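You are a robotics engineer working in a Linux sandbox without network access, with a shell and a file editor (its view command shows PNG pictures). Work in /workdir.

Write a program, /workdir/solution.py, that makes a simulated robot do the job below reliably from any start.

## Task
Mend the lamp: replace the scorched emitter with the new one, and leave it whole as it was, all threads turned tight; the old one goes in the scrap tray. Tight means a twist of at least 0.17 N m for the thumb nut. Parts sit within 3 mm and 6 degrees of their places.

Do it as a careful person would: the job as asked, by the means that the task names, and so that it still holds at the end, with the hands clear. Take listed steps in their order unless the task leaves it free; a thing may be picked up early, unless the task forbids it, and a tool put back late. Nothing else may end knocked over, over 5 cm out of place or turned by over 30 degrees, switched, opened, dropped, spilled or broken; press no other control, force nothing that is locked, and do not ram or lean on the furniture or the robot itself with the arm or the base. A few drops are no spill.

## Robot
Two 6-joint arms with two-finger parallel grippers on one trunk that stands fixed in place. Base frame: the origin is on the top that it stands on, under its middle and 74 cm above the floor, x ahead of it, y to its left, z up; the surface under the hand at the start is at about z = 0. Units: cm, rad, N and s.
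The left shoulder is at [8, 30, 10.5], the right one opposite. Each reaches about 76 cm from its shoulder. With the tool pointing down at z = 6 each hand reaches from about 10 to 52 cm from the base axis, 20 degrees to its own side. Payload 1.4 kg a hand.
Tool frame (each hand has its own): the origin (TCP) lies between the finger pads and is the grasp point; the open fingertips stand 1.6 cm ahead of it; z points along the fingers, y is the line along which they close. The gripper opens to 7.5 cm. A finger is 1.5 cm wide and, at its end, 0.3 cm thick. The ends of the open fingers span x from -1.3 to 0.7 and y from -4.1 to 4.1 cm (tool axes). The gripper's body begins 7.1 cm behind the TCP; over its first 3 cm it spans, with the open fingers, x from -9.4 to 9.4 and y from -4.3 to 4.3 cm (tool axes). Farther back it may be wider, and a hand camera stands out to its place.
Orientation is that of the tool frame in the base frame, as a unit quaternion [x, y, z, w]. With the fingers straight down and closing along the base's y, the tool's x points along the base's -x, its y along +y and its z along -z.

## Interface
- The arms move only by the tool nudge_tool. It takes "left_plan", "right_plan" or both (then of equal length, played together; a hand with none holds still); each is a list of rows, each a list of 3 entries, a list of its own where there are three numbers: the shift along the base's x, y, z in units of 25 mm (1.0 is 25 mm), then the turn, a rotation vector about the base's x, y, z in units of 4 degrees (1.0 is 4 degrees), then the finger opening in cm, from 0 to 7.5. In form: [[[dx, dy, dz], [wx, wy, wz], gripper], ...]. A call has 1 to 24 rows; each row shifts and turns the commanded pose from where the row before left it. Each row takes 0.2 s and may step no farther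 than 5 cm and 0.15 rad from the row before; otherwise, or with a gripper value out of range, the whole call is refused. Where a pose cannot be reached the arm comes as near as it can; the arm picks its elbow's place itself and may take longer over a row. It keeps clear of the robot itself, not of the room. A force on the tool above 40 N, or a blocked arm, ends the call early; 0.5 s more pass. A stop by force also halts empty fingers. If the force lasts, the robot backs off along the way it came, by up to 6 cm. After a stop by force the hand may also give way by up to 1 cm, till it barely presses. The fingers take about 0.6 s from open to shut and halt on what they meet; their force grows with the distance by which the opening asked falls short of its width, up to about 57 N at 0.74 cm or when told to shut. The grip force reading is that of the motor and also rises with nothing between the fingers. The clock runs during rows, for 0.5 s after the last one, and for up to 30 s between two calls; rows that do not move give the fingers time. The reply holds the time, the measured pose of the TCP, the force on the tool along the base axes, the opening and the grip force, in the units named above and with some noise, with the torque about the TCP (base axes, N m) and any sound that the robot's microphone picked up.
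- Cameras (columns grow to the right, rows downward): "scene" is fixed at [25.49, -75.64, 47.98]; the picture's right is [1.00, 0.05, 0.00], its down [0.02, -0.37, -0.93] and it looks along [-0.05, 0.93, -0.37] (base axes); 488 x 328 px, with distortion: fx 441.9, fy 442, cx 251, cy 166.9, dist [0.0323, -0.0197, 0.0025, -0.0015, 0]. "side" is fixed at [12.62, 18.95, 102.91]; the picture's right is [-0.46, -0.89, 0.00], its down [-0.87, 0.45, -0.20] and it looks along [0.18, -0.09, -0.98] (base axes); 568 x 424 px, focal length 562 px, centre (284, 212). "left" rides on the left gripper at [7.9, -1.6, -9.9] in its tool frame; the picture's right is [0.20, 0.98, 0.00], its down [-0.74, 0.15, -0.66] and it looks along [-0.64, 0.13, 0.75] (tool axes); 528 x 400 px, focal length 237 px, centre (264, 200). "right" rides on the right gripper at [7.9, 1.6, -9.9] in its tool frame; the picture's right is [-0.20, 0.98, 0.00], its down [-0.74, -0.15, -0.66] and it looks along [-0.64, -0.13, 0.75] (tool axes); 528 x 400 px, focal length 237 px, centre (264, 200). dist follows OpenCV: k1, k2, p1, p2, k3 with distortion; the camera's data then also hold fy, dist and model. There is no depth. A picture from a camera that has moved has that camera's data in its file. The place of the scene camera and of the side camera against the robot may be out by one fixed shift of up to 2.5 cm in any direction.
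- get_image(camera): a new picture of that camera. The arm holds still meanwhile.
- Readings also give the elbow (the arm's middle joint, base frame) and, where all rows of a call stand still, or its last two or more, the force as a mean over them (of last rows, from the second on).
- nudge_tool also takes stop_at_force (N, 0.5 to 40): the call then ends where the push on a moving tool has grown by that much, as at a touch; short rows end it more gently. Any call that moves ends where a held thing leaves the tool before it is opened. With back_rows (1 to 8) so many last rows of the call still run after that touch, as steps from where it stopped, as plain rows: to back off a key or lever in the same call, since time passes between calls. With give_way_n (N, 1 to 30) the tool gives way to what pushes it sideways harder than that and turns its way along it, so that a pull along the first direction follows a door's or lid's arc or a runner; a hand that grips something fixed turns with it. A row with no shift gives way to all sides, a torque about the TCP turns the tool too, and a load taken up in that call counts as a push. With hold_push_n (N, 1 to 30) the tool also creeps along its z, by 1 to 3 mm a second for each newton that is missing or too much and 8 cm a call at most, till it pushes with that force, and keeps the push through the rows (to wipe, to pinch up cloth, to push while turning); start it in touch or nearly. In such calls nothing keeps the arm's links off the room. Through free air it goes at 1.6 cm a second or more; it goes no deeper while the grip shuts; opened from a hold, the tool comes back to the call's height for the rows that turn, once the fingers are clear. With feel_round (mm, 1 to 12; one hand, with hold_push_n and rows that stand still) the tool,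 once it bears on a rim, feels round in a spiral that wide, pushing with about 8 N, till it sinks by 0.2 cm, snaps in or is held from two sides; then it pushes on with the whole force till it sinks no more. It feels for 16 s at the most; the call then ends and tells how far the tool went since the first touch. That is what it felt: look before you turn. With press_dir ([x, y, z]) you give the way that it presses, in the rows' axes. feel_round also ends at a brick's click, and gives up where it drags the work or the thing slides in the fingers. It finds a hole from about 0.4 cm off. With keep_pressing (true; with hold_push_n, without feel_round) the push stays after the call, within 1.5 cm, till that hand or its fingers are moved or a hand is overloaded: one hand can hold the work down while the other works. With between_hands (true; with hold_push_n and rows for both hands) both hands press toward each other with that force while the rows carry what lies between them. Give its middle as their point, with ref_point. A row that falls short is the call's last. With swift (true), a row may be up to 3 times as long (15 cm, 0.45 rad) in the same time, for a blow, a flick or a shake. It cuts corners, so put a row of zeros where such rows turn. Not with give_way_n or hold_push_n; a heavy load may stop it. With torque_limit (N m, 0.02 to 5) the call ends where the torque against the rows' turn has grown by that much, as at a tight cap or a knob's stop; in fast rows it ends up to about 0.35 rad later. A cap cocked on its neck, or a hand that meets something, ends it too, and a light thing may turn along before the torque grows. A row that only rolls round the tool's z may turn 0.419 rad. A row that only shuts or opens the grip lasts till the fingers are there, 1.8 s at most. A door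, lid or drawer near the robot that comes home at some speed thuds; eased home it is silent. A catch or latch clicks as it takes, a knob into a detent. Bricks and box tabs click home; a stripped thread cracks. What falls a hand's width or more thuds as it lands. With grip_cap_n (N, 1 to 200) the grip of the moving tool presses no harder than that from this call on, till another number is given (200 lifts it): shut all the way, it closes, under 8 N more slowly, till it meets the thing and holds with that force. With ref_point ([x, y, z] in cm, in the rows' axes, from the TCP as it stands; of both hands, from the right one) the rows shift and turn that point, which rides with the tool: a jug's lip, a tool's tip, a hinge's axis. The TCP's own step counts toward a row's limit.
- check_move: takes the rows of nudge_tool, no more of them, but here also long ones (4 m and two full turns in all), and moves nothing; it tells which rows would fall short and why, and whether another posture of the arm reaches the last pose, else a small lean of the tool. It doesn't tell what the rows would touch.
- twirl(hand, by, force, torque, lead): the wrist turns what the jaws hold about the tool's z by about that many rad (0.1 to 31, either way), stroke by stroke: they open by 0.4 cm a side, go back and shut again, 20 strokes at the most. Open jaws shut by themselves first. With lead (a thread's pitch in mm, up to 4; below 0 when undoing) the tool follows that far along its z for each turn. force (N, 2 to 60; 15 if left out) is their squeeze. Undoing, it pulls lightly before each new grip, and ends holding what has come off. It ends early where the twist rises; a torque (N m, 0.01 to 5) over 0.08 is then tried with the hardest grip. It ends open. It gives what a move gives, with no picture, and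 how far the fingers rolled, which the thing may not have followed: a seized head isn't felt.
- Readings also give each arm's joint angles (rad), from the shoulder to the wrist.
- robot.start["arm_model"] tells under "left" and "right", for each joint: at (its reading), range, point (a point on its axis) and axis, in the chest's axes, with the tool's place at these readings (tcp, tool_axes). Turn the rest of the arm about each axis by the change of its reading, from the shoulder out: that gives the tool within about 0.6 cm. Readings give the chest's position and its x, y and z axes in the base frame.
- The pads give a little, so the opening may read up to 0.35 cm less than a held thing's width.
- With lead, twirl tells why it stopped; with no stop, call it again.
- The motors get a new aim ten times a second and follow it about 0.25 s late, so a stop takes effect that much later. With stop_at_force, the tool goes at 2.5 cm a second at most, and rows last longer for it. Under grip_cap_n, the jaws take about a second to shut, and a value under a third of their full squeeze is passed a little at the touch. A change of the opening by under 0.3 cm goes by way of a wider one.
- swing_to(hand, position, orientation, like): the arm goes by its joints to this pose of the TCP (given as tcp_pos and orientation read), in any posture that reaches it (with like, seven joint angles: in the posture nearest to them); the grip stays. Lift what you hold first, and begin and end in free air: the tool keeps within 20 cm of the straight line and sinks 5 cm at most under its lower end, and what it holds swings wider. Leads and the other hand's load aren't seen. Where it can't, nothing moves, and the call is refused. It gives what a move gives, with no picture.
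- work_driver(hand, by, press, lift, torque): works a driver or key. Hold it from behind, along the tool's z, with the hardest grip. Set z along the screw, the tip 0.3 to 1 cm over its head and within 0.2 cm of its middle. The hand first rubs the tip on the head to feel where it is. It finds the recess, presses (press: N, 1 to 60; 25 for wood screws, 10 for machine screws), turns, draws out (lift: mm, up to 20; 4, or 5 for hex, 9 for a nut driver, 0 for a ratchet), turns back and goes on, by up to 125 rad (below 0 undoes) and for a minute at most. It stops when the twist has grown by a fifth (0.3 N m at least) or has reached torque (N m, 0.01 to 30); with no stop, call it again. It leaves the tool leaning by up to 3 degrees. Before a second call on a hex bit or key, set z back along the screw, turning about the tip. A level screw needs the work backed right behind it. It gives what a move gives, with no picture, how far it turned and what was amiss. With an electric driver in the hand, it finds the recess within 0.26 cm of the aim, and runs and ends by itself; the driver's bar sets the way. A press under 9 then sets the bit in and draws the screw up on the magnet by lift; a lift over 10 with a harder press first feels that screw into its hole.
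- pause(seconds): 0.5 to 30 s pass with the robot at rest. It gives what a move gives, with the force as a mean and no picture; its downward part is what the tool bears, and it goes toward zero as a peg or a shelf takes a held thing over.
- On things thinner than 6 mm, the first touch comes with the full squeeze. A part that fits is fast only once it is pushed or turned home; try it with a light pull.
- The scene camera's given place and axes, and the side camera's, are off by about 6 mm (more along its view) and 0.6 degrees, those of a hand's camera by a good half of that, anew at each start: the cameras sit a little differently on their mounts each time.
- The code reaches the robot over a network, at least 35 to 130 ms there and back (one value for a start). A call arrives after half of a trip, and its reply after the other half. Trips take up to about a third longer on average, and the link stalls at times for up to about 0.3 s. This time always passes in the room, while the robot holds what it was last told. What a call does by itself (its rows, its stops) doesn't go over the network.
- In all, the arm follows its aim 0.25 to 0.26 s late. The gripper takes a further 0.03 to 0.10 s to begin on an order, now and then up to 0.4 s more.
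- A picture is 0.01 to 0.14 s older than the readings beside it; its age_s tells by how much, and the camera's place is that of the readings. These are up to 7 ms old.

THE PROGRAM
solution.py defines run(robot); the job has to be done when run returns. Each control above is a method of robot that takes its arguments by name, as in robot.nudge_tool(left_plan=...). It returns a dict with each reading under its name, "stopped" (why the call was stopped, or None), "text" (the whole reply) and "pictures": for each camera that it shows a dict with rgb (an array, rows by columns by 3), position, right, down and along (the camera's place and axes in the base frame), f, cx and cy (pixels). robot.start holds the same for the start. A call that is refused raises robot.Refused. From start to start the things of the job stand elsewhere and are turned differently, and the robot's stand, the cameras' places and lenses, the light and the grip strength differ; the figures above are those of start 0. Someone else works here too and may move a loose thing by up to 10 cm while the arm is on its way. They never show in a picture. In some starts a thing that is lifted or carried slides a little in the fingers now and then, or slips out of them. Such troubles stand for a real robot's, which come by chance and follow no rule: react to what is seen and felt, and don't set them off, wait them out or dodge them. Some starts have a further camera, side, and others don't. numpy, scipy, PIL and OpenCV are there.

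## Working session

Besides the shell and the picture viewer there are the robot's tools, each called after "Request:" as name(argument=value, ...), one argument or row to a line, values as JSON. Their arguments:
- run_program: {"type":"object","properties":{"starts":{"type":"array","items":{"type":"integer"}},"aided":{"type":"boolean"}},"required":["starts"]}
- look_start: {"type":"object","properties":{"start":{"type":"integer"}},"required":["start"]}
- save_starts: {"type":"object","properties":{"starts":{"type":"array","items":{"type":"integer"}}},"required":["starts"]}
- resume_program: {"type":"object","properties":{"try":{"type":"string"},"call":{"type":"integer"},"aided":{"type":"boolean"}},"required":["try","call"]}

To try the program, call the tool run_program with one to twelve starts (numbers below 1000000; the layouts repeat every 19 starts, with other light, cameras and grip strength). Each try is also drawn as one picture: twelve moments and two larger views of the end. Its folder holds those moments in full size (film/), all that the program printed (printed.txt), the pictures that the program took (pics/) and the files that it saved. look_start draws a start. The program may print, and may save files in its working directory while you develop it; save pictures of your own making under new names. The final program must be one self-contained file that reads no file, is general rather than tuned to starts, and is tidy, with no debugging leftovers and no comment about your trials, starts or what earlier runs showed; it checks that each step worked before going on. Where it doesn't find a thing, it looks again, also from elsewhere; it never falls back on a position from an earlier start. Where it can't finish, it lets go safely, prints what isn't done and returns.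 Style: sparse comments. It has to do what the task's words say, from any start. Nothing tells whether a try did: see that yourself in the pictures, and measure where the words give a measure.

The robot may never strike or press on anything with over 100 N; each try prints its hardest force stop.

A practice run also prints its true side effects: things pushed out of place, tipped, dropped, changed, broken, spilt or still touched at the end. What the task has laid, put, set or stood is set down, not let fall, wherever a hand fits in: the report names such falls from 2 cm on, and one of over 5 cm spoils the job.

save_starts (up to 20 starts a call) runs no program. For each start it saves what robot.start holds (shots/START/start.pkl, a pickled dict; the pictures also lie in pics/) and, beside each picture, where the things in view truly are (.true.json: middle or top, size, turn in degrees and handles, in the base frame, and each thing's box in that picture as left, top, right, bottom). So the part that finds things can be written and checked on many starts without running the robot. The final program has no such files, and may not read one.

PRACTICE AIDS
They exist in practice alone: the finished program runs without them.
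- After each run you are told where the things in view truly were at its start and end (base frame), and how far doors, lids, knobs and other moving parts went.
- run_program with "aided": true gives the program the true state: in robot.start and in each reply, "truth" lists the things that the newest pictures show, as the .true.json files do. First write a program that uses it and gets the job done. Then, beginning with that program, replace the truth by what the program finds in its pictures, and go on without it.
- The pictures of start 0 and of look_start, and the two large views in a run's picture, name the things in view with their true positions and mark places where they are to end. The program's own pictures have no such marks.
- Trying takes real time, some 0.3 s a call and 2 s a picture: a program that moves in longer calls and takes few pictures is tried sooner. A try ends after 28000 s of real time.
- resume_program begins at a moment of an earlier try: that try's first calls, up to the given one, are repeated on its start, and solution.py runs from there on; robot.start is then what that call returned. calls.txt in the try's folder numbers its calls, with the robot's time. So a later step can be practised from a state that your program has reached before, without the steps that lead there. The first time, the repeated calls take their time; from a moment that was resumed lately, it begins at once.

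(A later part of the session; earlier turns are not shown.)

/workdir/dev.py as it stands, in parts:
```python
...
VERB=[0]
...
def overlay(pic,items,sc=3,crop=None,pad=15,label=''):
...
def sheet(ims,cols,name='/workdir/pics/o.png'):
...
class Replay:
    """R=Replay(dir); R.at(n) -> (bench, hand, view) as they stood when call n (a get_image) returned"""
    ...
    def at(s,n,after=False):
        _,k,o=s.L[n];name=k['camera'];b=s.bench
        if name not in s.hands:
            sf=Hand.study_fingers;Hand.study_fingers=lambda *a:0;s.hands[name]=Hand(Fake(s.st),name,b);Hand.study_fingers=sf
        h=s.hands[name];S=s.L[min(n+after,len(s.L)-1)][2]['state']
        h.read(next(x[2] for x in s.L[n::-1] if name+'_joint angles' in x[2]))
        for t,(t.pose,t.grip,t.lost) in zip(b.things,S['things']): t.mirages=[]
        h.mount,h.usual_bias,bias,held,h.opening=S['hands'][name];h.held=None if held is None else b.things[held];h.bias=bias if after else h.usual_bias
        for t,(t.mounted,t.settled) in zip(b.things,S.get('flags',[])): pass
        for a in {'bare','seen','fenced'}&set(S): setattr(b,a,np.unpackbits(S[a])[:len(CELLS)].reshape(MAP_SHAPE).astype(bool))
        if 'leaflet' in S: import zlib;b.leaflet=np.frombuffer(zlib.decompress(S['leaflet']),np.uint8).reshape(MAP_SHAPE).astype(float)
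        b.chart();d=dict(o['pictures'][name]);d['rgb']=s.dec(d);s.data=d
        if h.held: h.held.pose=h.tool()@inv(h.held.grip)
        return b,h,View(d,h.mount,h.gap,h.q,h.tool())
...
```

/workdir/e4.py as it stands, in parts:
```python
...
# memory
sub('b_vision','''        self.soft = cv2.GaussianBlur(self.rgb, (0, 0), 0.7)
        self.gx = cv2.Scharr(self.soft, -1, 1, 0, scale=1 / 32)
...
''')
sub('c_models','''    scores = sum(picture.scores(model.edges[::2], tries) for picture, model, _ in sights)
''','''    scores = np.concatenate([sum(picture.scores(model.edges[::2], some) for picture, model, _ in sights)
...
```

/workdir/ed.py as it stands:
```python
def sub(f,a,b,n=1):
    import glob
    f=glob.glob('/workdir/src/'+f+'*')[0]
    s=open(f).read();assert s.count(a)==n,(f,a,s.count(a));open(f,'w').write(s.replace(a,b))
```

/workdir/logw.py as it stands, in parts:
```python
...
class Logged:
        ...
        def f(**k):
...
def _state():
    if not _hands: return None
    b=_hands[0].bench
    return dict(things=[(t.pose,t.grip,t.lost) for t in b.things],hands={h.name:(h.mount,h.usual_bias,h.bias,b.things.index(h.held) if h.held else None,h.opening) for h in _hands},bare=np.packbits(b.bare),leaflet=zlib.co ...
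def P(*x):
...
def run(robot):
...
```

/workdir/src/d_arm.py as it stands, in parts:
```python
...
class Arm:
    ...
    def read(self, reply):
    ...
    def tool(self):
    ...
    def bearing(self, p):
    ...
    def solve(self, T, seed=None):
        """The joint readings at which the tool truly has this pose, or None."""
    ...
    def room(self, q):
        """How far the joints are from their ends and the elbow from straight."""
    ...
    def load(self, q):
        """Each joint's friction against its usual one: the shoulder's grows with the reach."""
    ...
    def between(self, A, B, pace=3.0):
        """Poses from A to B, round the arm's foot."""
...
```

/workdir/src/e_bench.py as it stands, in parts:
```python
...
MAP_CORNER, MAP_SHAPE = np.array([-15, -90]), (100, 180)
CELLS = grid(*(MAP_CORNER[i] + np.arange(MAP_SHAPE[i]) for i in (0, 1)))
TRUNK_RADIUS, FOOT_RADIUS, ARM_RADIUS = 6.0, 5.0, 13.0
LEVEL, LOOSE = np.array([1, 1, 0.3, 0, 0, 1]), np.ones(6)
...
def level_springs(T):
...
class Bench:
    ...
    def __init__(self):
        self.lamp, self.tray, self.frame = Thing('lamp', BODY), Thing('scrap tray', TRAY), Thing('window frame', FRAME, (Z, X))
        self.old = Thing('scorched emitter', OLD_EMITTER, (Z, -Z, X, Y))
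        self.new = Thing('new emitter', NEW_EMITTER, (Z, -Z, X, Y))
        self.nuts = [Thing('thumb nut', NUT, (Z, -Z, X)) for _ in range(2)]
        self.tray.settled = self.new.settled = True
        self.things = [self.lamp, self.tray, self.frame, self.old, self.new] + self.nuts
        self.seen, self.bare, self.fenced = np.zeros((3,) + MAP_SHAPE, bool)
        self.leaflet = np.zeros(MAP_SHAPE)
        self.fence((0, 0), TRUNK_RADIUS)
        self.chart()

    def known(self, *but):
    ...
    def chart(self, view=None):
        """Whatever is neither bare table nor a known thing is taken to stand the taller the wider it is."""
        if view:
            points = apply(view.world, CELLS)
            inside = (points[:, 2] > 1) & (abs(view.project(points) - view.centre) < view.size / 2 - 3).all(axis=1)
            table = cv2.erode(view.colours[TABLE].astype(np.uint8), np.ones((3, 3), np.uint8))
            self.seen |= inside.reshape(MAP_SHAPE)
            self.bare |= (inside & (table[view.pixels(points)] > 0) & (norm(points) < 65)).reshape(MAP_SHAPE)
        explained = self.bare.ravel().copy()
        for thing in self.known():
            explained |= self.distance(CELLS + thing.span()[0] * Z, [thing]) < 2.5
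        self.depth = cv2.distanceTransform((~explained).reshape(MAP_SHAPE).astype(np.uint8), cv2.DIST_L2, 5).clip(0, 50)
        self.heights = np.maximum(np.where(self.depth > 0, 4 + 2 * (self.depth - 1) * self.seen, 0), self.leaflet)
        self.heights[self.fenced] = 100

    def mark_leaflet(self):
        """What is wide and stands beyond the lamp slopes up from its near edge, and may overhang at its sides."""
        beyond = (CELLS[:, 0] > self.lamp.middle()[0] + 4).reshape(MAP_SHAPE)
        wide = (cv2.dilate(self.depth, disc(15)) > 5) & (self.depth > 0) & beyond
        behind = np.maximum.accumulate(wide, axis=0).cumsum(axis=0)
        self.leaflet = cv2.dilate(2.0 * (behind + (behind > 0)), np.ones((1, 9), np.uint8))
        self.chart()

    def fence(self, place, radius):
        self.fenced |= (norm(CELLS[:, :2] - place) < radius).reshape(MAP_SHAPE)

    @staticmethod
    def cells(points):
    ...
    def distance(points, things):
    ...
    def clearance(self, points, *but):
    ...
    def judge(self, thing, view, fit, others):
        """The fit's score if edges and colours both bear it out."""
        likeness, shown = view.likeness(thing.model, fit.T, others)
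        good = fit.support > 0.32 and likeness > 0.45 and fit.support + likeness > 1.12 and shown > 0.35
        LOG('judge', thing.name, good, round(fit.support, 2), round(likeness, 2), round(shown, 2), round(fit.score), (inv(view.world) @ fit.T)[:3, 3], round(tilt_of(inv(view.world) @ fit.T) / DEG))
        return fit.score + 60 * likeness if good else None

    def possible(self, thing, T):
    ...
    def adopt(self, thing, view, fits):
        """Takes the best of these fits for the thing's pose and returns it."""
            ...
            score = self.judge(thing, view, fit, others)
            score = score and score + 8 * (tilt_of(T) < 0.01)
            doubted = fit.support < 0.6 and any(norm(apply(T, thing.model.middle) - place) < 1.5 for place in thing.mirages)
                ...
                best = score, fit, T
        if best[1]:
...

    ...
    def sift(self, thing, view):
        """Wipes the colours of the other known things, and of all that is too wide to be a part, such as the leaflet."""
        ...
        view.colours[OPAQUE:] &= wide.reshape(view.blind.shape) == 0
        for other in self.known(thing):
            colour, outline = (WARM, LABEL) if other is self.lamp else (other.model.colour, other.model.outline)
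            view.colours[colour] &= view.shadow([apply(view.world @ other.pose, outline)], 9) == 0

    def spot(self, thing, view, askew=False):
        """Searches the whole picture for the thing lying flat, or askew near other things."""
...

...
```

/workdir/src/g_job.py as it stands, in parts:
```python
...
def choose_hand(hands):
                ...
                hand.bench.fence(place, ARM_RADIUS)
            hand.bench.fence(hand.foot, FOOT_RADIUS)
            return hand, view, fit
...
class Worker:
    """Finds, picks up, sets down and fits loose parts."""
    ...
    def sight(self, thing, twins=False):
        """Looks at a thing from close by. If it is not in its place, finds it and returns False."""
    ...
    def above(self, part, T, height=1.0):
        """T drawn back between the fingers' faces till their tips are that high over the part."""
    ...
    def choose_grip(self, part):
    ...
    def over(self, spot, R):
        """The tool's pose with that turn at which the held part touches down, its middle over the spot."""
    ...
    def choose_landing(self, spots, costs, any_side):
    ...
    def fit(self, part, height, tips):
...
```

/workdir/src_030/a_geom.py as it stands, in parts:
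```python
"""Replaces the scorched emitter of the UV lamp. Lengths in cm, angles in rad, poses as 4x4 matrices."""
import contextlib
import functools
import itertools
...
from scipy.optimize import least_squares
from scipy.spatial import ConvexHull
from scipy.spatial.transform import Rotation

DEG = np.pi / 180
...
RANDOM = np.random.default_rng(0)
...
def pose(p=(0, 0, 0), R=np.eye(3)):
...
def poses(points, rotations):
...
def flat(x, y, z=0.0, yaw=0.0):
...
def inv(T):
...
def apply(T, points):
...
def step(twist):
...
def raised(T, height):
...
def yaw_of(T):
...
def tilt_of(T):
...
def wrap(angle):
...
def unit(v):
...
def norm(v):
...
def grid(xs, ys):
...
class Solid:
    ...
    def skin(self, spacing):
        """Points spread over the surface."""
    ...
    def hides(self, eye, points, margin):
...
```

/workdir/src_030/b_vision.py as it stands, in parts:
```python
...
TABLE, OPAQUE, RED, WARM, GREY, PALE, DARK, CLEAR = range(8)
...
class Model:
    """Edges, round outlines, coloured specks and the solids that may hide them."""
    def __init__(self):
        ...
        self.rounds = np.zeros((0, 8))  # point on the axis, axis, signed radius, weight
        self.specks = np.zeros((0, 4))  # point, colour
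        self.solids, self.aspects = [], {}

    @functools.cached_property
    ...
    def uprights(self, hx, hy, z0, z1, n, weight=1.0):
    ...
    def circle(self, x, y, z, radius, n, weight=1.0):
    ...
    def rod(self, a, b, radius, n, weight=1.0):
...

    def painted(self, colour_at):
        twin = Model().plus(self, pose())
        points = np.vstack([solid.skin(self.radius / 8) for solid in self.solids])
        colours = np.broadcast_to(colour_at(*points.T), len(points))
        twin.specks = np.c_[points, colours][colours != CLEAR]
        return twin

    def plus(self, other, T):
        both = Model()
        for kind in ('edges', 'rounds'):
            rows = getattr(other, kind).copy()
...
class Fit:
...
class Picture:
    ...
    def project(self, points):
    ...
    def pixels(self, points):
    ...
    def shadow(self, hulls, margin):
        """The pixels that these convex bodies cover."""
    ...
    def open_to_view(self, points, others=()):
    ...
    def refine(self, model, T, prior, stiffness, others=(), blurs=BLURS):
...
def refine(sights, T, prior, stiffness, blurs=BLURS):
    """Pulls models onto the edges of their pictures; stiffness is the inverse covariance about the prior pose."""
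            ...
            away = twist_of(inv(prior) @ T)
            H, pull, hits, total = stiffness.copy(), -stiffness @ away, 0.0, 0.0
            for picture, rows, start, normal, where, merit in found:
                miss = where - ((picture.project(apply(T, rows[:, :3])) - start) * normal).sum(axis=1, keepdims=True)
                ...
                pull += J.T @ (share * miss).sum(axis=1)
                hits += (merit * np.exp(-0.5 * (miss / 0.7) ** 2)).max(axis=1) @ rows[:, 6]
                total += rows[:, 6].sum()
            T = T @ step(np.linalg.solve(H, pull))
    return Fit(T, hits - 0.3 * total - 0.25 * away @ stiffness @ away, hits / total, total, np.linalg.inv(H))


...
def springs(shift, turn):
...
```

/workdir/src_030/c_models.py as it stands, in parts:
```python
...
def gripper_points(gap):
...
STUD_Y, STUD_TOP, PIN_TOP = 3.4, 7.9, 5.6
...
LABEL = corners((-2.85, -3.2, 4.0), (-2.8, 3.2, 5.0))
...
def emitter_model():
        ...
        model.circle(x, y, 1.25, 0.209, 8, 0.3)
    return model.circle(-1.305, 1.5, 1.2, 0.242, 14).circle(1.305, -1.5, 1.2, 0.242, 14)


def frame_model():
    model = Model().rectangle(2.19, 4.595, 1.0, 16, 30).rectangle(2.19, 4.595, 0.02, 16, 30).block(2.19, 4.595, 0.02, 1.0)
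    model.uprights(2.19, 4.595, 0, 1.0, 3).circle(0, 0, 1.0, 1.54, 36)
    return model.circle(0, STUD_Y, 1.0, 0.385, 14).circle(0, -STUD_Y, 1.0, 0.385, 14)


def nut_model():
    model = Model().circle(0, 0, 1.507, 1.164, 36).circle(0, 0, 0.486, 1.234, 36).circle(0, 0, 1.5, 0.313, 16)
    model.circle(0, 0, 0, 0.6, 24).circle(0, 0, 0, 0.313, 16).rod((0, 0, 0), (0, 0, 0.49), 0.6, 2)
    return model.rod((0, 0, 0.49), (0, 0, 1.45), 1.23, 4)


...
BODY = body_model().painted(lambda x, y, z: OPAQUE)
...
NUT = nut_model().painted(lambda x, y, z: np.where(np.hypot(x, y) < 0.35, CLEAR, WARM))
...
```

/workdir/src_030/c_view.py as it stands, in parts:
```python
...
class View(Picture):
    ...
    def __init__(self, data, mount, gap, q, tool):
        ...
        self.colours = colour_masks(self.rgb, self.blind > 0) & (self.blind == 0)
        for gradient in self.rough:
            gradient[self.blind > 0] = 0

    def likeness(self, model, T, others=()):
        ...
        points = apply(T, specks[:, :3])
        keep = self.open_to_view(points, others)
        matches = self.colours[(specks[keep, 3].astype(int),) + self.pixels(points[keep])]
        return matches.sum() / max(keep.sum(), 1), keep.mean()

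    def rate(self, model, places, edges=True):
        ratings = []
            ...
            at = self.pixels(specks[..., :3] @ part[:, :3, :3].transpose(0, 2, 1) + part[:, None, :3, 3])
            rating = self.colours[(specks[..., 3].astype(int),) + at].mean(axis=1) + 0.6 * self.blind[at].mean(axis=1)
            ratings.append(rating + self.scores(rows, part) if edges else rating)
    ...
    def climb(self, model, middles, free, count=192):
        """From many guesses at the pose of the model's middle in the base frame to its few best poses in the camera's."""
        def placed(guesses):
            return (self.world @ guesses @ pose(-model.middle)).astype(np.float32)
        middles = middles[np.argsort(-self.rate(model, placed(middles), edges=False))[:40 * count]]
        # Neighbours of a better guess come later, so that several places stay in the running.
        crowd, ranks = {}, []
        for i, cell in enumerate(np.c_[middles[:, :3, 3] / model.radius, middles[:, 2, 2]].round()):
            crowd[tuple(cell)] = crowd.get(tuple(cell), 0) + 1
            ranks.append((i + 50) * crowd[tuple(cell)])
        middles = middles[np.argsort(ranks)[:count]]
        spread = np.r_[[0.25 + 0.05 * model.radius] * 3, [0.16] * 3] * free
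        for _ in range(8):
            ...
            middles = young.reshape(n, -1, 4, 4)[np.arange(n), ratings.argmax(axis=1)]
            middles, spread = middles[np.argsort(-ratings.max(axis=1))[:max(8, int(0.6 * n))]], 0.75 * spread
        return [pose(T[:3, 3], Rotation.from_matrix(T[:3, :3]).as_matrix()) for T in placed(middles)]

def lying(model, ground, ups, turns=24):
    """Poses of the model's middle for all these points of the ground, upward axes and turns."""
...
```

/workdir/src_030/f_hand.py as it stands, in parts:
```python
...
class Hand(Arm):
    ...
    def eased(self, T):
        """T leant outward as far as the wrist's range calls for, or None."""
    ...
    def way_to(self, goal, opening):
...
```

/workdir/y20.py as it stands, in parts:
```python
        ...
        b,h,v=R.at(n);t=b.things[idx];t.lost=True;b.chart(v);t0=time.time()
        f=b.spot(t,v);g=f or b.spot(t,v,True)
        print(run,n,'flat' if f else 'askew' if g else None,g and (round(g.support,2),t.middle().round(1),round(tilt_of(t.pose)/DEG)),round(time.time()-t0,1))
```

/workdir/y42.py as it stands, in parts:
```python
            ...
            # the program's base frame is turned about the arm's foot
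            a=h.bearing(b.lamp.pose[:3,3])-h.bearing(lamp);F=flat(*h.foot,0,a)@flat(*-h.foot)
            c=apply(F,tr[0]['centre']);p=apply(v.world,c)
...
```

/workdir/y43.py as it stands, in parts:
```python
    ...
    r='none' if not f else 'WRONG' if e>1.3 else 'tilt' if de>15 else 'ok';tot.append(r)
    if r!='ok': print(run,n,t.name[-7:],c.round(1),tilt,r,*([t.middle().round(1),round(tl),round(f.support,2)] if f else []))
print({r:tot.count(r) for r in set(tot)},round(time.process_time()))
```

```bash
cd /workdir && cat > y44.py <<'E'
from dev import *
import sys
np.set_printoptions(precision=2,suppress=True,linewidth=150)
R=Replay(sys.argv[1]);n=int(sys.argv[2])
b,h,v=R.at(max(s for s in R.shots if s<=n),True)
S=R.L[n+1][2]['state'];h.read(R.L[n][2] if h.name+'_finger_gap' in R.L[n][2] else R.L[n-1][2])
for t,(t.pose,t.grip,t.lost) in zip(b.things,S['things']): pass
i=S['hands'][h.name][3];h.held=None if i is None else b.things[i]
print(h.q,h.limits.T,h.tool())
for z in range(0,12,2): q=h.solve(raised(h.tool(),z),h.q);print(z,q,h.room(q),h.solve(raised(h.tool(),z)),h.eased(raised(h.tool(),z)) is not None)
E
python y44.py 031_start218 180; python y44.py 031_start215 325
```

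```text
[ 0.58 -0.42  2.57  0.4   1.46  0.27] [[-2.58 -1.54  0.03 -1.54  0.03 -2.06]
 [ 3.02  2.06  3.05  1.54  3.11  2.06]] [[ -0.85  -0.36   0.38  24.39]
 [ -0.2    0.9    0.39 -14.17]
 [ -0.48   0.25  -0.84   3.57]
 [  0.     0.     0.     1.  ]]
0 [ 0.58 -0.42  2.57  0.4   1.46  0.27] 0.48133000000000026 [ 0.58 -0.42  2.57  0.4   1.46  0.27] True
2 [ 0.58 -0.45  2.51  0.5   1.46  0.27] 0.548015098672554 [ 0.58 -0.45  2.51  0.5   1.46  0.27] True
4 [ 0.58 -0.47  2.44  0.59  1.46  0.27] 0.6185837475826585 [ 0.58 -0.47  2.44  0.59  1.46  0.27] True
6 [ 0.58 -0.48  2.36  0.67  1.46  0.27] 0.6927579103269279 [ 0.58 -0.48  2.36  0.67  1.46  0.27] True
8 [ 0.58 -0.49  2.28  0.76  1.46  0.27] 0.7704094724732045 [ 0.58 -0.49  2.28  0.76  1.46  0.27] True
10 [ 0.58 -0.48  2.2   0.83  1.46  0.27] 0.7025846175721984 [ 0.58 -0.48  2.2   0.83  1.46  0.27] True
[ 0.05 -0.56  2.77  0.19  1.89  0.32] [[-2.58 -1.54  0.03 -1.54  0.03 -2.06]
 [ 3.02  2.06  3.05  1.54  3.11  2.06]] [[-0.62 -0.39  0.69 30.98]
 [-0.26  0.92  0.29 32.89]
 [-0.74  0.   -0.67  3.35]
 [ 0.    0.    0.    1.  ]]
0 [ 0.05 -0.56  2.77  0.19  1.89  0.32] 0.2813300000000001 [ 0.05 -0.56  2.77  0.19  1.89  0.32] True
2 [ 0.05 -0.6   2.71  0.3   1.89  0.32] 0.3491629628249395 [ 0.05 -0.61  2.71  0.3   1.89  0.32] True
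4 [ 0.05 -0.63  2.63  0.4   1.89  0.32] 0.420558592586628 [ 0.05 -0.63  2.63  0.4   1.89  0.32] True
6 [ 0.05 -0.65  2.56  0.49  1.89  0.32] 0.49504748764328177 [ 0.05 -0.65  2.56  0.49  1.89  0.32] True
8 [ 0.05 -0.65  2.48  0.58  1.89  0.32] 0.572376730830769 [ 0.05 -0.65  2.48  0.58  1.89  0.32] True
10 [ 0.05 -0.65  2.4   0.66  1.89  0.32] 0.6524458044447061 [ 0.05 -0.65  2.4   0.66  1.89  0.32] True
```

```bash
cd /workdir && cat >> y44.py <<'E'
w=Worker(h)
if h.held:
    h.held.pose=h.tool()@inv(h.held.grip)
    inside=grid(np.linspace(-1.6, 1.6, 5), np.linspace(-3, 3, 7)) + 0.4 * Z
    spot,Rr=w.choose_landing(apply(b.tray.pose, inside), 0.3 * norm(inside), True);G=raised(w.over(spot,Rr),4.2)
else:
    p=b.things[5];g=w.choose_grip(p);G=w.above(p,p.pose@g[0])
print(G,h.solve(G),h.way_to(G,0) is not None)
for T in h.between(h.tool(),G,2.5): print(T[:3,3],h.solve(T),h.eased(T) is not None,h.eased(raised(T,5)) is not None,round(b.clearance(apply(T,gripper_points(4)),h.held).min(),1))
print(b.clearance(apply(h.tool(),gripper_points(4)),h.held).min())
P=apply(h.tool(),gripper_points(4));print(P[b.clearance(P,h.held).argmin()],gripper_points(4)[b.clearance(P,h.held).argmin()])
E
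python y44.py 031_start218 180 | tail -22
```

```text
[ 0.58 -0.42  2.57  0.4   1.46  0.27] [[-2.58 -1.54  0.03 -1.54  0.03 -2.06]
 [ 3.02  2.06  3.05  1.54  3.11  2.06]] [[ -0.85  -0.36   0.38  24.39]
 [ -0.2    0.9    0.39 -14.17]
 [ -0.48   0.25  -0.84   3.57]
 [  0.     0.     0.     1.  ]]
0 [ 0.58 -0.42  2.57  0.4   1.46  0.27] 0.48133000000000026 [ 0.58 -0.42  2.57  0.4   1.46  0.27] True
2 [ 0.58 -0.45  2.51  0.5   1.46  0.27] 0.548015098672554 [ 0.58 -0.45  2.51  0.5   1.46  0.27] True
4 [ 0.58 -0.47  2.44  0.59  1.46  0.27] 0.6185837475826585 [ 0.58 -0.47  2.44  0.59  1.46  0.27] True
6 [ 0.58 -0.48  2.36  0.67  1.46  0.27] 0.6927579103269279 [ 0.58 -0.48  2.36  0.67  1.46  0.27] True
8 [ 0.58 -0.49  2.28  0.76  1.46  0.27] 0.7704094724732045 [ 0.58 -0.49  2.28  0.76  1.46  0.27] True
10 [ 0.58 -0.48  2.2   0.83  1.46  0.27] 0.7025846175721984 [ 0.58 -0.48  2.2   0.83  1.46  0.27] True
[[ -0.66  -0.69   0.3   23.31]
 [ -0.62   0.73   0.29 -24.78]
 [ -0.42   0.    -0.91   6.54]
 [  0.     0.     0.     1.  ]] [ 0.2  -0.57  2.46  0.85  1.35 -0.54] False
[ 24.65 -16.49   4.16] [ 0.49 -0.44  2.54  0.5   1.42  0.1 ] True True -0.1
[ 24.65 -18.73   4.76] [ 0.4  -0.46  2.51  0.6   1.38 -0.07] True True -83.0
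[ 24.42 -20.87   5.35] [ 0.33 -0.49  2.49  0.69  1.37 -0.23] True True -84.0
[ 23.96 -22.9    5.95] [ 0.27 -0.53  2.47  0.77  1.36 -0.39] True True -83.3
[ 23.31 -24.78   6.54] [ 0.2  -0.57  2.46  0.85  1.35 -0.54] True True 2.4
0.7723372085471936
[ 24.32 -17.32   3.63] [ 0.68 -2.79 -1.3 ]
```

```bash
cd /workdir && python - <<'E'
from ed import sub
# plain faces
sub('b_vision',"""        self.specks = np.zeros((0, 4))  # point, colour
""","""        self.specks = np.zeros((0, 4))  # point, colour
        self.blanks = np.zeros((0, 3))  # points amid plain faces
""")
sub('b_vision',"""    def painted(self, colour_at):
        twin = Model().plus(self, pose())
        points = np.vstack([solid.skin(self.radius / 8) for solid in self.solids])
        colours = np.broadcast_to(colour_at(*points.T), len(points))
        twin.specks = np.c_[points, colours][colours != CLEAR]
        return twin
""","""    def painted(self, colour_at):
        points = np.vstack([solid.skin(self.radius / 8) for solid in self.solids])
        colours = np.broadcast_to(colour_at(*points.T), len(points))
        self.specks = np.c_[points, colours][colours != CLEAR]
        return self

    def plain(self, xs, ys, z, where=lambda x, y: True):
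        self.blanks = np.vstack([self.blanks, [(x, y, z) for x in xs for y in ys if where(x, y)]])
        return self
""")
sub('c_models',"""    return model.circle(-1.305, 1.5, 1.2, 0.242, 14).circle(1.305, -1.5, 1.2, 0.242, 14)
""","""    for s, z in itertools.product((-1, 1), (0.01, 1.2)):
        model.circle(-s * 1.305, s * 1.5, z, 0.242, 14)
    return model.plain(*[np.linspace(-1, 1, 9)] * 2, 0)
""")
sub('c_models',"""    model.uprights(2.19, 4.595, 0, 1.0, 3).circle(0, 0, 1.0, 1.54, 36)
    return model.circle(0, STUD_Y, 1.0, 0.385, 14).circle(0, -STUD_Y, 1.0, 0.385, 14)
""","""    for z in (0.02, 1.0):
        model.circle(0, 0, z, 1.54, 36).circle(0, STUD_Y, z, 0.385, 14).circle(0, -STUD_Y, z, 0.385, 14)
        model.plain((-1.6, -1, 1, 1.6), np.linspace(-4, 4, 17), z, lambda x, y: abs(y) > 1.8)
    return model.uprights(2.19, 4.595, 0, 1.0, 3)
""")
sub('c_models',"""    model.circle(0, 0, 0, 0.6, 24).circle(0, 0, 0, 0.313, 16).rod((0, 0, 0), (0, 0, 0.49), 0.6, 2)
    return model.rod((0, 0, 0.49), (0, 0, 1.45), 1.23, 4)
""","""    model.circle(0, 0, 0.42, 0.7, 24).circle(0, 0, 0.03, 0.68, 24).circle(0, 0, 0.03, 0.33, 16)
    model.plain(*[np.linspace(-0.9, 0.9, 19)] * 2, 1.5, lambda x, y: 0.5 < np.hypot(x, y) < 0.9)
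    return model.rod((0, 0, 0.03), (0, 0, 0.49), 0.68, 2).rod((0, 0, 0.49), (0, 0, 1.45), 1.23, 4)
""")
sub('c_view',"""        for gradient in self.rough:
""","""        self.moot = self.blind > 0
        for gradient in self.rough:
""")
sub('c_view',"""        keep = self.open_to_view(points, others)
        matches""","""        keep = self.open_to_view(points, others) & ~self.moot[self.pixels(points)]
        matches""")
sub('c_view',"""    def rate(self""","""    def clutter(self, model, T, others=()):
        \"\"\"The share of the model's plain faces in which the picture has edges.\"\"\"
        points = apply(T, model.blanks[~model.hides(inv(T)[:3, 3], model.blanks)])
        at = self.pixels(points[self.open_to_view(points, others)])
        edges = np.hypot(norm(self.gx[at]), norm(self.gy[at])) > 0.06 * (norm(self.rgb[at]) + 30)
        return edges.sum() / (len(edges) + 5)

    def rate(self""")
sub('c_view',"0.6 * self.blind[at]","0.6 * self.moot[at]")
sub('c_view',"""        middles = middles[np.argsort(-self.rate(model, placed(middles), edges=False))[:40 * count]]
        # Neighbours of a better guess come later, so that several places stay in the running.
        crowd, ranks = {}, []
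        for i, cell in enumerate(np.c_[middles[:, :3, 3] / model.radius, middles[:, 2, 2]].round()):
            crowd[tuple(cell)] = crowd.get(tuple(cell), 0) + 1
            ranks.append((i + 50) * crowd[tuple(cell)])
        middles = middles[np.argsort(ranks)[:count]]
""","""
        def best(guesses, ratings, n):
            # Neighbours of a better guess come later, so that several places stay in the running.
            guesses, crowd, ranks = guesses[np.argsort(-ratings)[:40 * n]], collections.Counter(), []
            for i, cell in enumerate(map(tuple, np.c_[guesses[:, :3, 3] / model.radius, guesses[:, :3, 2]].round())):
                crowd[cell] += 1
                ranks.append((i + n / 2) * crowd[cell])
            return guesses[np.argsort(ranks)[:n]]
        middles = best(middles, self.rate(model, placed(middles), edges=False), count)
""")
sub('c_view',"""            middles, spread = middles[np.argsort(-ratings.max(axis=1))[:max(8, int(0.6 * n))]], 0.75 * spread
""","""            middles, spread = best(middles, ratings.max(axis=1), max(8, int(0.6 * n))), 0.75 * spread
""")
sub('a_geom',"import contextlib\n","import collections\nimport contextlib\n")
sub('e_bench',"""        return fit.score + 60 * likeness if good else None
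""","""        return fit.score + 60 * likeness - 50 * view.clutter(thing.model, fit.T, others) if good else None
""")
sub('e_bench',"round(shown, 2), round(fit.score),","round(shown, 2), round(view.clutter(thing.model, fit.T, others), 2), round(fit.score),")
sub('e_bench',"score + 8 * (tilt_of(T) < 0.01)","score + 8 * (tilt_of(T) < 0.01 and thing.model is not NUT)")
sub('e_bench',"""        for other in self.known(thing):
            colour, outline = (WARM, LABEL) if other is self.lamp else (other.model.colour, other.model.outline)
            view.colours[colour] &= view.shadow([apply(view.world @ other.pose, outline)], 9) == 0
""","""        patches = [(self.lamp, WARM, LABEL), (self.lamp, GREY, BODY.solids[0].points)]
        for other, colour, outline in patches + [(other, other.model.colour, other.model.outline) for other in self.known(thing)]:
            if colour == thing.model.colour:
                view.moot |= view.colours[colour] & (view.shadow([apply(view.world @ other.pose, outline)], 9) > 0)
        view.colours &= ~view.moot
""")
s=open('src/e_bench.py').read()
i=s.index('    def spot(')
s=s[:i]+'''    def spot(self, thing, view):
        """Searches the whole picture for the thing lying flat and, if it has fallen, askew near other things."""
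        self.sift(thing, view)
        model, others = thing.model, self.others(view, thing)
        spacing = 0.3 + 0.1 * model.radius
        ground = grid(np.arange(0, 56, spacing), np.arange(-70, 70, spacing))
        ground = ground[((self.depth < model.radius + 1.5) & (self.fences < 5))[self.cells(ground)]]
        near = self.distance(ground, self.known(thing)) < model.radius
        ground[:, 2] = self.ground(ground + 20 * Z, thing)
        apart = cv2.distanceTransform((~view.colours[model.colour]).astype(np.uint8), cv2.DIST_L2, 3)

        def plausible(middles):
            points = apply(view.world, middles)
            good = apart[view.pixels(points)] * points[:, 2] < 0.6 * model.radius * view.f
            good[good] = view.open_to_view(points[good], others)
            return good
        guesses = lying(model, ground[plausible(ground + 2 * model.middle)], [Z] if thing.grip is None else thing.ups)
        fits = [view.refine(model, T, T, level_springs(inv(view.world) @ T), others) for T in view.climb(model, guesses, LEVEL, 200)]
        if not thing.settled:
            middles = RANDOM.choice(ground[near], 300000) + RANDOM.uniform(0.3, 1 + model.radius, (300000, 1)) * Z
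            middles = middles[plausible(middles)]
            middles = np.repeat(middles, 1 + min(20, 100000 // (1 + len(middles))), axis=0)
            guesses = poses(middles, Rotation.random(len(middles) + 1, RANDOM).as_matrix()[1:])
            fits += [view.refine(model, T, T, springs(0.3, 0.1), others) for T in view.climb(model, guesses, LOOSE, 400)]
        return self.adopt(thing, view, fits)
'''
s=s.replace("""        self.seen, self.bare, self.fenced = np.zeros((3,) + MAP_SHAPE, bool)
        self.leaflet = np.zeros(MAP_SHAPE)
""","""        self.seen, self.bare = np.zeros((2,) + MAP_SHAPE, bool)
        self.fences = np.zeros(MAP_SHAPE)
""").replace(""", 0), self.leaflet)
        self.heights[self.fenced] = 100
""",""", 0), self.fences)
""").replace("self.leaflet = cv2.dilate(2.0 * (behind + (behind > 0)), np.ones((1, 9), np.uint8))","self.fences = np.maximum(self.fences, cv2.dilate(2.0 * (behind + (behind > 0)), np.ones((1, 9), np.uint8)))"
).replace("""    def fence(self, place, radius):
        self.fenced |= (norm(CELLS[:, :2] - place) < radius).reshape(MAP_SHAPE)
""","""    def fence(self, place, radius, height=100):
        self.fences[(norm(CELLS[:, :2] - place) < radius).reshape(MAP_SHAPE)] = height
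""").replace("TRUNK_RADIUS, FOOT_RADIUS, ARM_RADIUS = 6.0, 5.0, 13.0","TRUNK_RADIUS, FOOT_RADIUS, FOOT_HEIGHT, ARM_RADIUS = 6.0, 5.0, 16.0, 13.0")
open('src/e_bench.py','w').write(s)
sub('g_job',"hand.bench.fence(hand.foot, FOOT_RADIUS)","hand.bench.fence(hand.foot, FOOT_RADIUS, FOOT_HEIGHT)")
sub('c_view',"""        def placed(guesses):
""","""        if not len(middles):
            return []

        def placed(guesses):
""")
s=open('logw.py').read().replace("leaflet=zlib.compress(b.leaflet.","fences=zlib.compress(b.fences.").replace("fenced=np.packbits(b.fenced),","")
open('logw.py','w').write(s)
s=open('dev.py').read()
s=s.replace("        if 'leaflet' in S: import zlib;b.leaflet=np.frombuffer(zlib.decompress(S['leaflet']),np.uint8).reshape(MAP_SHAPE).astype(float)\n",
"        if 'fences' in S: import zlib;b.fences=np.frombuffer(zlib.decompress(S['fences']),np.uint8).reshape(MAP_SHAPE).astype(float)\n        elif not b.new.pose is None: b.fences=100.*getattr(b,'fenced',0*b.bare);b.fence(h.foot,FOOT_RADIUS,FOOT_HEIGHT);b.chart();b.mark_leaflet()\n")
open('dev.py','w').write(s)
s=open('y42.py').read().replace("a=h.bearing(b.lamp.pose[:3,3])-h.bearing(lamp);F=flat(*h.foot,0,a)@flat(*-h.foot)","a=wrap(2*yaw_of(b.lamp.pose))/2;F=flat(*b.lamp.pose[:2,3],0,a)@flat(-lamp[0],-lamp[1])")
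open('y42.py','w').write(s)
E
sed -i '/b.leaflet.any/d' y43.py; python y42.py 030 031; (python y43.py 0 > /tmp/a0 & python y43.py 1 > /tmp/a1; wait); cat /tmp/a0 /tmp/a1
```

```text
81
031_start216 85 umb nut [27.3  2.3  1.3] 144 tilt [27.2  2.3  1.2] 90 0.4
031_start216 87 umb nut [27.3  2.3  1.3] 144 tilt [27.5  2.   1. ] 32 0.5
031_start216 212 w frame [25.1  0.9  3.6] 45 WRONG [ 24.6 -14.    6. ] 78 0.59
031_start216 220 w frame [25.1  0.9  3.6] 45 WRONG [ 52.5 -27.3   0.5] 0 0.55
031_start216 228 w frame [25.1  0.9  3.6] 45 WRONG [25.6 -1.3  7.2] 128 0.42
031_start216 339 emitter [20.3 -2.7  0.6] 180 WRONG [20.9 -3.6  1.9] 81 0.64
031_start218 167 emitter [ 25.4 -13.4   1.2] 164 WRONG [ 23.5 -14.6   2.1] 122 0.64
031_start218 168 emitter [ 25.4 -13.4   1.2] 164 WRONG [ 23.5 -14.9   2.2] 122 0.66
031_start222 140 w frame [35.8 15.4  6.6] 52 WRONG [39.4 18.   3.3] 81 0.56
031_start222 148 w frame [35.8 15.4  6.6] 52 WRONG [37.8 12.9  2.2] 62 0.44
031_start222 157 w frame [35.9 15.3  6.4] 51 WRONG [39.3 17.4  4.7] 91 0.81
031_start222 165 w frame [35.8 15.3  6.3] 51 WRONG [38.  14.2  3.3] 62 0.51
031_start222 173 w frame [35.  15.2  6.3] 53 WRONG [41.7 15.2  3.1] 119 0.62
031_start222 188 w frame [34.8 15.3  6.3] 52 WRONG [39.9 14.6  3.4] 121 0.72
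031_start222 206 w frame [32.1 12.2  1.1] 16 WRONG [35.2 14.   4.4] 50 0.61
031_start222 214 w frame [32.1 12.2  1.1] 16 WRONG [31.2 13.6  6.1] 98 0.77
031_start222 266 emitter [42.7 21.5  0.6] 180 WRONG [42.  20.5  2.1] 85 0.66
031_start222 272 emitter [42.7 21.5  0.6] 180 WRONG [42.1 20.5  1.5] 86 0.69
{'tilt': 2, 'WRONG': 16, 'ok': 18} 130Traceback (most recent call last):
  File "/workdir/y43.py", line 10, in <module>
    f=b.search(t,v) if hasattr(b,'search') else b.spot(t,v) or b.spot(t,v,True)
                                                               ~~~~~~^^^^^^^^^^
TypeError: Bench.spot() takes 3 positional arguments but 4 were given
```

```bash
cd /workdir && python - <<'E'
from ed import sub
sub('b_vision',"""            H, pull, hits, total = stiffness.copy(), -stiffness @ away, 0.0, 0.0
""","""            H, pull, hits = stiffness.copy(), -stiffness @ away, []
""")
sub('b_vision',"""                hits += (merit * np.exp(-0.5 * (miss / 0.7) ** 2)).max(axis=1) @ rows[:, 6]
                total += rows[:, 6].sum()
            T = T @ step(np.linalg.solve(H, pull))
    return Fit(T, hits - 0.3 * total - 0.25 * away @ stiffness @ away, hits / total, total, np.linalg.inv(H))
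""","""                hits.append((merit * np.exp(-0.5 * (miss / 0.7) ** 2)).max(axis=1))
            T = T @ step(np.linalg.solve(H, pull))
    hits, rows = np.concatenate(hits), np.vstack([sight[1] for sight in found])
    weights, points = rows[:, 6], apply(T, rows[:, :3])
    # Samples on one line of sight, as on a face seen edge-on, count only once in the score.
    sphere = unit(points) * norm(points).mean()
    crowding = np.maximum(np.exp(-cdist(sphere, sphere, 'sqeuclidean') / 0.04) @ weights / 1.5, 1)
    score = (hits - 0.3) @ (weights / crowding) - 0.25 * away @ stiffness @ away
    return Fit(T, score, np.average(hits, weights=weights), weights.sum(), np.linalg.inv(H))
""")
sub('a_geom',"from scipy.spatial import ConvexHull\n","from scipy.spatial import ConvexHull\nfrom scipy.spatial.distance import cdist\n")
sub('c_view',"""    def rate(self""","""    def spill(self, model, T):
        \"\"\"The share of a band round the model that has its colour too.\"\"\"
        band = self.shadow([apply(T, model.outline)], 17) > self.shadow([apply(T, model.outline)], 7)
        return (self.colours[model.colour] & band).sum() / (band.sum() + 1)

    def rate(self""")
sub('e_bench',"""        return fit.score + 60 * likeness - 50 * view.clutter(thing.model, fit.T, others) if good else None
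""","""        if good:
            return fit.score + 60 * (likeness - view.spill(thing.model, fit.T)) - 50 * view.clutter(thing.model, fit.T, others)
        return None
""")
sub('e_bench',"round(fit.score),","round(view.spill(thing.model, fit.T), 2), round(fit.score),")
s=open('y43.py').read().replace("f=b.search(t,v) if hasattr(b,'search') else b.spot(t,v) or b.spot(t,v,True)","f=b.spot(t,v)")
s=s.replace("round(f.support,2)] if f else []))","round(f.support,2),round(b.judge(t,v,f,b.others(v,t)))] if f else []));ims.append(overlay(v,[(t.model,f.T if f else v.world@pose(c),b.others(v,t))],1,(260,200),label=f'{run[-3:]} {n} {r}'))\n    else: good.append((i,round(b.judge(t,v,f,b.others(v,t)))))").replace("tot=[]","tot=[];ims=[];good=[]")
s+="print(sorted(good));pickle.dump(ims,open(f'/tmp/ims{k}.pkl','wb'))\n"
open('y43.py','w').write(s)
E
cat > reg.sh <<'E'
(python y43.py 0 $1 > /tmp/a0 & python y43.py 1 $1 > /tmp/a1; wait); cat /tmp/a0 /tmp/a1
python -c "
from dev import *
import pickle
sheet(sum((pickle.load(open(f'/tmp/ims{k}.pkl','rb')) for k in (0,1)),[]),6)"
E
bash reg.sh
```

```text
030_start209 134 umb nut [31.4  7.8  1.2] 90 none
030_start209 136 umb nut [31.4  7.8  1.2] 90 none
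030_start216 124 umb nut [24.  -7.8  1.2] 154 tilt [24.1 -7.8  0.7] 180 0.37 52
030_start220 79 umb nut [31.  32.5  0.8] 0 tilt [31.  32.5  0.7] 180 0.48 76
030_start223 82 umb nut [34.2 27.   1.3] 142 tilt [34.3 27.   0.7] 180 0.34 57
031_start210 73 umb nut [33.9 -8.4  8.1] 9 tilt [34.1 -8.3  8.4] 90 0.36 61
031_start217 77 umb nut [33.  31.9  0.8] 0 tilt [32.8 31.9  0.7] 180 0.48 71
031_start217 146 w frame [33.1 22.4  7. ] 40 none
031_start217 177 w frame [30.7 43.2  4.6] 90 none
031_start217 187 w frame [30.7 43.2  4.6] 90 none
031_start217 190 w frame [30.7 43.2  4.6] 90 WRONG [33.  38.3  1.6] 54 0.62 47
031_start220 164 emitter [32.6  6.7  0.6] 180 WRONG [31.4  8.   3.3] 93 0.52 57
031_start220 399 umb nut [34.3 34.4  1.2] 90 none
{'none': 6, 'ok': 32, 'tilt': 5, 'WRONG': 2} 136
[(2, 108), (2, 114), (2, 122), (2, 125), (2, 126), (2, 128), (2, 130), (2, 131), (2, 138), (3, 64), (4, 121), (4, 122), (5, 33), (5, 64), (5, 66), (5, 68), (5, 69), (5, 70), (5, 74), (5, 74), (5, 74), (5, 74), (5, 82), (6, -2), (6, 9), (6, 21), (6, 57), (6, 68), (6, 72), (6, 75), (6, 76), (6, 81)]
031_start216 85 umb nut [27.3  2.3  1.3] 144 tilt [27.2  2.3  1.2] 90 0.4 43
031_start216 87 umb nut [27.3  2.3  1.3] 144 tilt [27.2  2.4  0.3] 30 0.48 24
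031_start216 212 w frame [25.1  0.9  3.6] 45 WRONG [ 24.6 -14.    6. ] 78 0.59 35
031_start216 220 w frame [25.1  0.9  3.6] 45 WRONG [ 52.5 -27.3   0.5] 0 0.55 79
031_start216 228 w frame [25.1  0.9  3.6] 45 WRONG [25.6 -1.3  7.2] 128 0.42 49
031_start218 167 emitter [ 25.4 -13.4   1.2] 164 tilt [ 24.9 -13.9   0.6] 180 0.49 51
031_start222 140 w frame [35.8 15.4  6.6] 52 WRONG [38.  16.4  4.6] 107 0.4 50
031_start222 148 w frame [35.8 15.4  6.6] 52 WRONG [37.8 12.9  2.2] 62 0.44 27
031_start222 157 w frame [35.9 15.3  6.4] 51 WRONG [38.6 16.3  2.9] 90 0.45 63
031_start222 165 w frame [35.8 15.3  6.3] 51 WRONG [38.  14.2  3.3] 62 0.51 28
031_start222 173 w frame [35.  15.2  6.3] 53 WRONG [40.3 15.2  4.5] 59 0.46 50
031_start222 188 w frame [34.8 15.3  6.3] 52 WRONG [39.9 14.6  3.4] 121 0.72 57
031_start222 206 w frame [32.1 12.2  1.1] 16 tilt [32.3 12.1  0.5] 0 0.47 67
031_start222 214 w frame [32.1 12.2  1.1] 16 tilt [32.2 12.2  0.5] 0 0.66 89
{'WRONG': 9, 'ok': 22, 'tilt': 5} 144
[(2, 113), (2, 122), (2, 125), (2, 140), (3, 72), (3, 73), (3, 73), (3, 79), (3, 81), (4, 85), (4, 93), (4, 94), (5, 57), (5, 59), (5, 69), (5, 69), (5, 69), (5, 72), (5, 73), (5, 75), (6, 40), (6, 71)]
```

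View /workdir/pics/o.png

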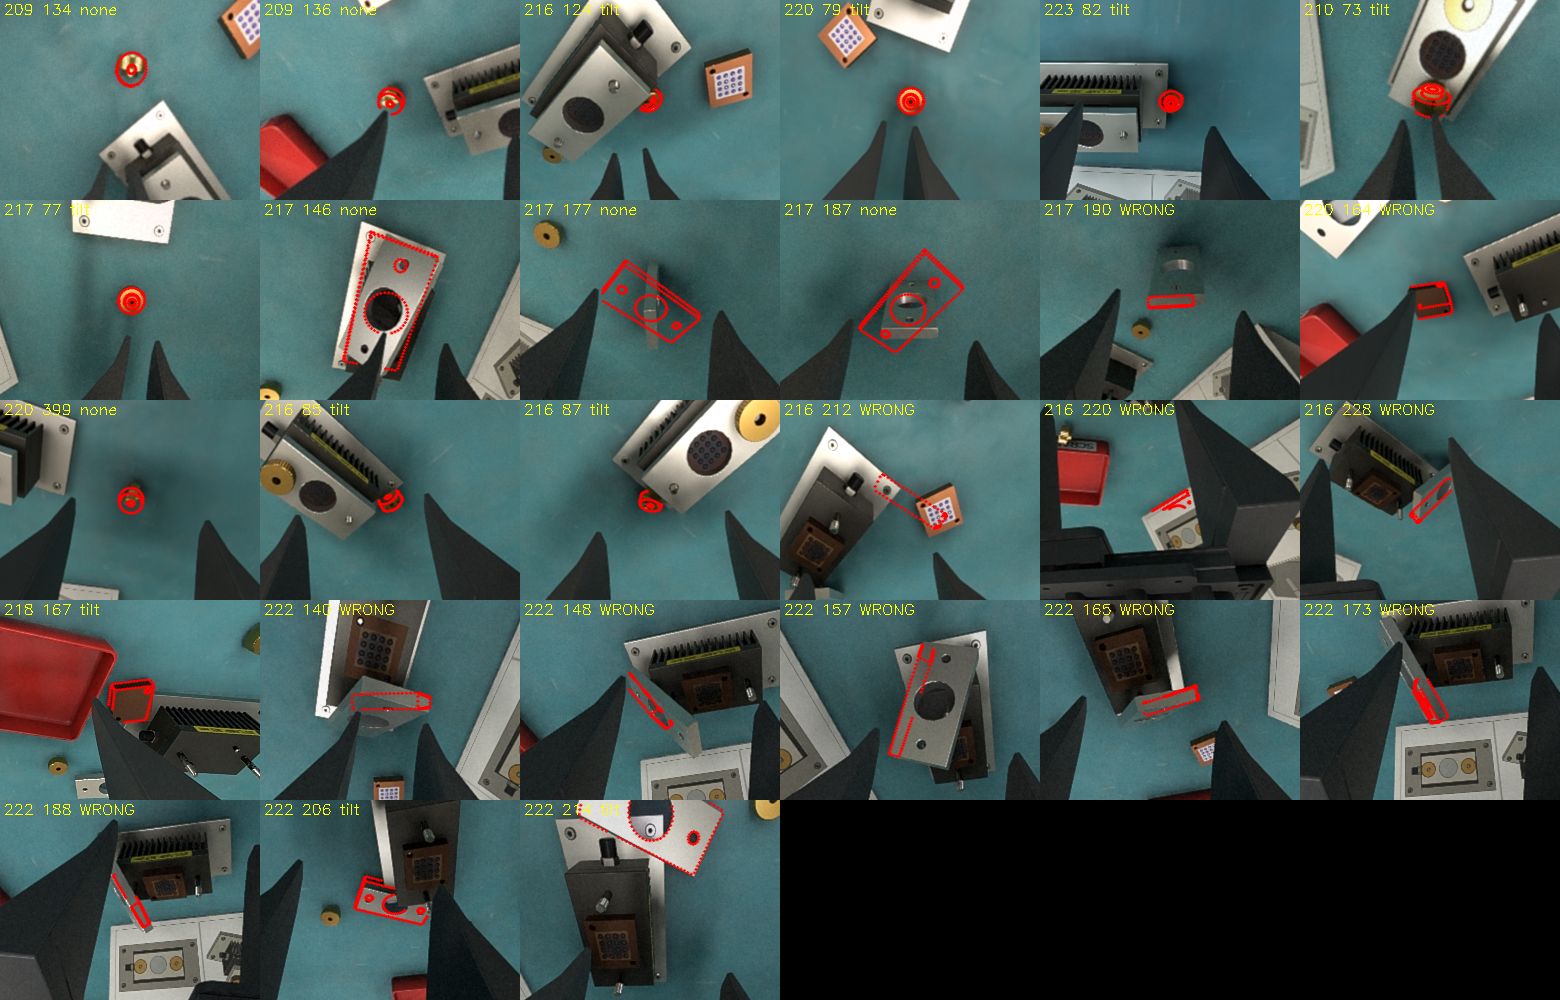

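```bash
cd /workdir && cat > y45.py <<'E'
from dev import *
import pickle,sys
np.set_printoptions(precision=1,suppress=True,legacy='1.25')
D=pickle.load(open('searchviews.pkl','rb'));ims=[];VERB[0]=1
for a in sys.argv[1:]:
    run,n,i,c,tilt=[d for d in D if f'{d[0][-3:]}:{d[1]}'==a][0];print(a,c,tilt)
    b,h,v=Replay(run).at(n);t=b.things[i];F=[]
    ad=b.adopt;b.adopt=lambda t,v,fits:(F.extend(fits),ad(t,v,fits))[1]
    b.spot(t,v);print([(round(f.support,2),round(tilt_of(inv(v.world)@f.T)/DEG),round(norm(apply(inv(v.world)@f.T,t.model.middle)-c),1)) for f in F])
    w=int(24*t.model.radius**.8);u=v.project(apply(v.world,c));a=np.clip(u-w,0,v.size-2*w).astype(int);sl=np.s_[a[1]:a[1]+2*w,a[0]:a[0]+2*w]
    ims.append(cv2.resize(np.clip(v.rgb*1.5,0,255).astype(np.uint8)[sl][...,::-1],(240,240),interpolation=cv2.INTER_CUBIC))
    ims.append(cv2.resize((np.dstack([v.colours[TABLE],v.moot,v.colours[t.model.colour]])*255).astype(np.uint8)[sl],(240,240),interpolation=0))
sheet(ims,6)
E
python y45.py 209:134 209:136 220:399 | uniq -w 44;  python y36.py 031_start220 5 290 420; awk '$1>=300 && $1<=420' runs/031_start220/out.txt | grep -v -E 'judge| at |lamp|miss|taken' | cut -c1-110
```

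```text
209:134 [31.4  7.8  1.2] 90
judge thumb nut False 0.3 0.45 1.0 0.0 0.0 -2 [31.   7.4  1.5] 180
judge thumb nut False 0.39 0.69 1.0 0.84 0.0 6 [31.8  8.1  1.3] 90
judge thumb nut False 0.3 0.44 1.0 0.0 0.0 -2 [31.   7.4  1.5] 180
judge thumb nut False 0.29 0.32 1.0 0.75 0.0 2 [31.3  7.8 -0. ] 0
judge thumb nut False 0.4 0.38 1.0 0.73 0.0 1 [30.9  7.4 -0. ] 0
judge thumb nut False 0.35 0.73 1.0 0.96 0.02 4 [30.3  6.8  1.3] 90
judge thumb nut False 0.31 0.44 1.0 0.0 0.0 -2 [31.   7.4  1.5] 180
[(0.32, 180, 0.7), (0.39, 90, 0.3), (0.31, 180, 0.8), (0.29, 0, 0.4), (0.37, 0, 0.9), (0.35, 90, 0.7), (0.25, 90, 0.5), (0.32, 180, 0.6)]
209:136 [31.4  7.8  1.2] 90
judge thumb nut False 0.37 0.42 1.0 0.86 0.04 2 [31.5  8.6  1.1] 90
judge thumb nut False 0.36 0.52 0.95 0.0 0.0 3 [31.6  6.8  1.5] 180
judge thumb nut False 0.22 0.52 1.0 0.0 0.02 -4 [30.2  7.7  1. ] 90
judge thumb nut False 0.35 0.47 1.0 0.95 0.05 1 [30.   7.3  1.1] 90
judge thumb nut False 0.37 0.42 1.0 0.85 0.04 2 [31.5  8.6  1.1] 90
judge thumb nut False 0.34 0.54 0.96 0.0 0.0 2 [31.6  6.8  1.5] 180
judge thumb nut False 0.26 0.49 0.98 0.77 0.0 -4 [31.3  7.2 -0. ] 0
[(0.4, 90, 0.2), (0.35, 180, 1.0), (0.23, 90, 0.5), (0.28, 90, 0.6), (0.38, 90, 0.6), (0.41, 90, 0.4), (0.36, 180, 1.2), (0.25, 0, 0.8)]
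220:399 [34.3 34.4  1.2] 90
judge thumb nut False 0.32 0.66 1.0 0.96 0.03 -1 [33.3 35.3  1.3] 90
judge thumb nut False 0.26 0.57 1.0 0.0 0.06 -3 [33.4 33.6  0.8] 90
judge thumb nut False 0.25 0.59 1.0 0.0 0.03 -3 [33.5 33.6  0.9] 90
judge thumb nut False 0.27 0.59 1.0 0.0 0.0 -2 [34.7 34.3  1.4] 180
judge thumb nut False 0.31 0.65 1.0 0.96 0.01 0 [33.2 35.3  1.4] 90
judge thumb nut False 0.32 0.65 1.0 0.96 0.02 0 [33.3 35.3  1.4] 90
judge thumb nut False 0.26 0.56 1.0 0.0 0.0 -2 [34.7 34.3  1.4] 180
[(0.43, 90, 0.3), (0.26, 90, 1.0), (0.25, 90, 0.7), (0.25, 180, 1.0), (0.31, 90, 0.9), (0.32, 90, 0.8), (0.26, 180, 0.6), (0.25, 0, 0.7)]
291   [32.9 29.8  0.7] 0 | [33.5, 29.3, 0.8] 180 -21.0
309 H [34.  29.8  0.6] 15 | [33.5, 29.3, 2.1] 180 -21.0
315   [33.9 34.5  0.7] 0 | [34.4, 34.0, 0.8] 180 -25.0
317   [33.7 34.4  0.7] 180 | [34.4, 34.0, 0.8] 180 -25.0
330 H [33.9 34.4  2. ] 175 | [34.2, 33.9, 2.0] 180 -25.0
332 H [34.  34.2  3.7] 96 | [34.8, 33.9, 4.2] 101 14.0
337   [34.  34.2  1.2] 90 | [34.8, 34.0, 1.2] 90 -5.0
389 L [34.2 34.5  1.2] 90 | [34.8, 34.0, 1.2] 90 -5.0
391   [34.2 34.5  1.2] 90 | [34.8, 34.0, 1.2] 90 -5.0
397 L [34.2 34.5  1.2] 90 | [34.8, 34.0, 1.2] 90 -5.0
408   [34.3 34.8  1.2] 90 | [34.8, 34.0, 1.2] 90 -5.0
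414 L [34.3 34.8  1.2] 90 | [34.8, 34.0, 1.2] 90 -5.0
307 601 closed 2.24 2.4
309 603 held [-1.37 -0.25  1.25] 15.1
309 603 aside thumb nut [34. 34.  0.]
317 618 FOUND thumb nut [33.73 34.44  1.45] 14 180
317 618 grip thumb nut 2.62 1.4 [33.   34.26  1.84] 0.24 0.84
328 632 closed 2.28 2.4
330 634 held [-0.24 -0.02  0.6 ] 126.9
330 634 aside thumb nut [34. 34.  0.]
333 643 down -0.39 0.5
334 645 down -0.46 1.0
337 648 grip thumb nut 1.27 1.4 [33.97 33.61  2.19] 1.51 0.42
389 703 TROUBLE the thumb nut could not be gripped
```

View /workdir/pics/o.png

```text
The path /workdir/pics/o.png does not exist. Please provide a valid path.
```

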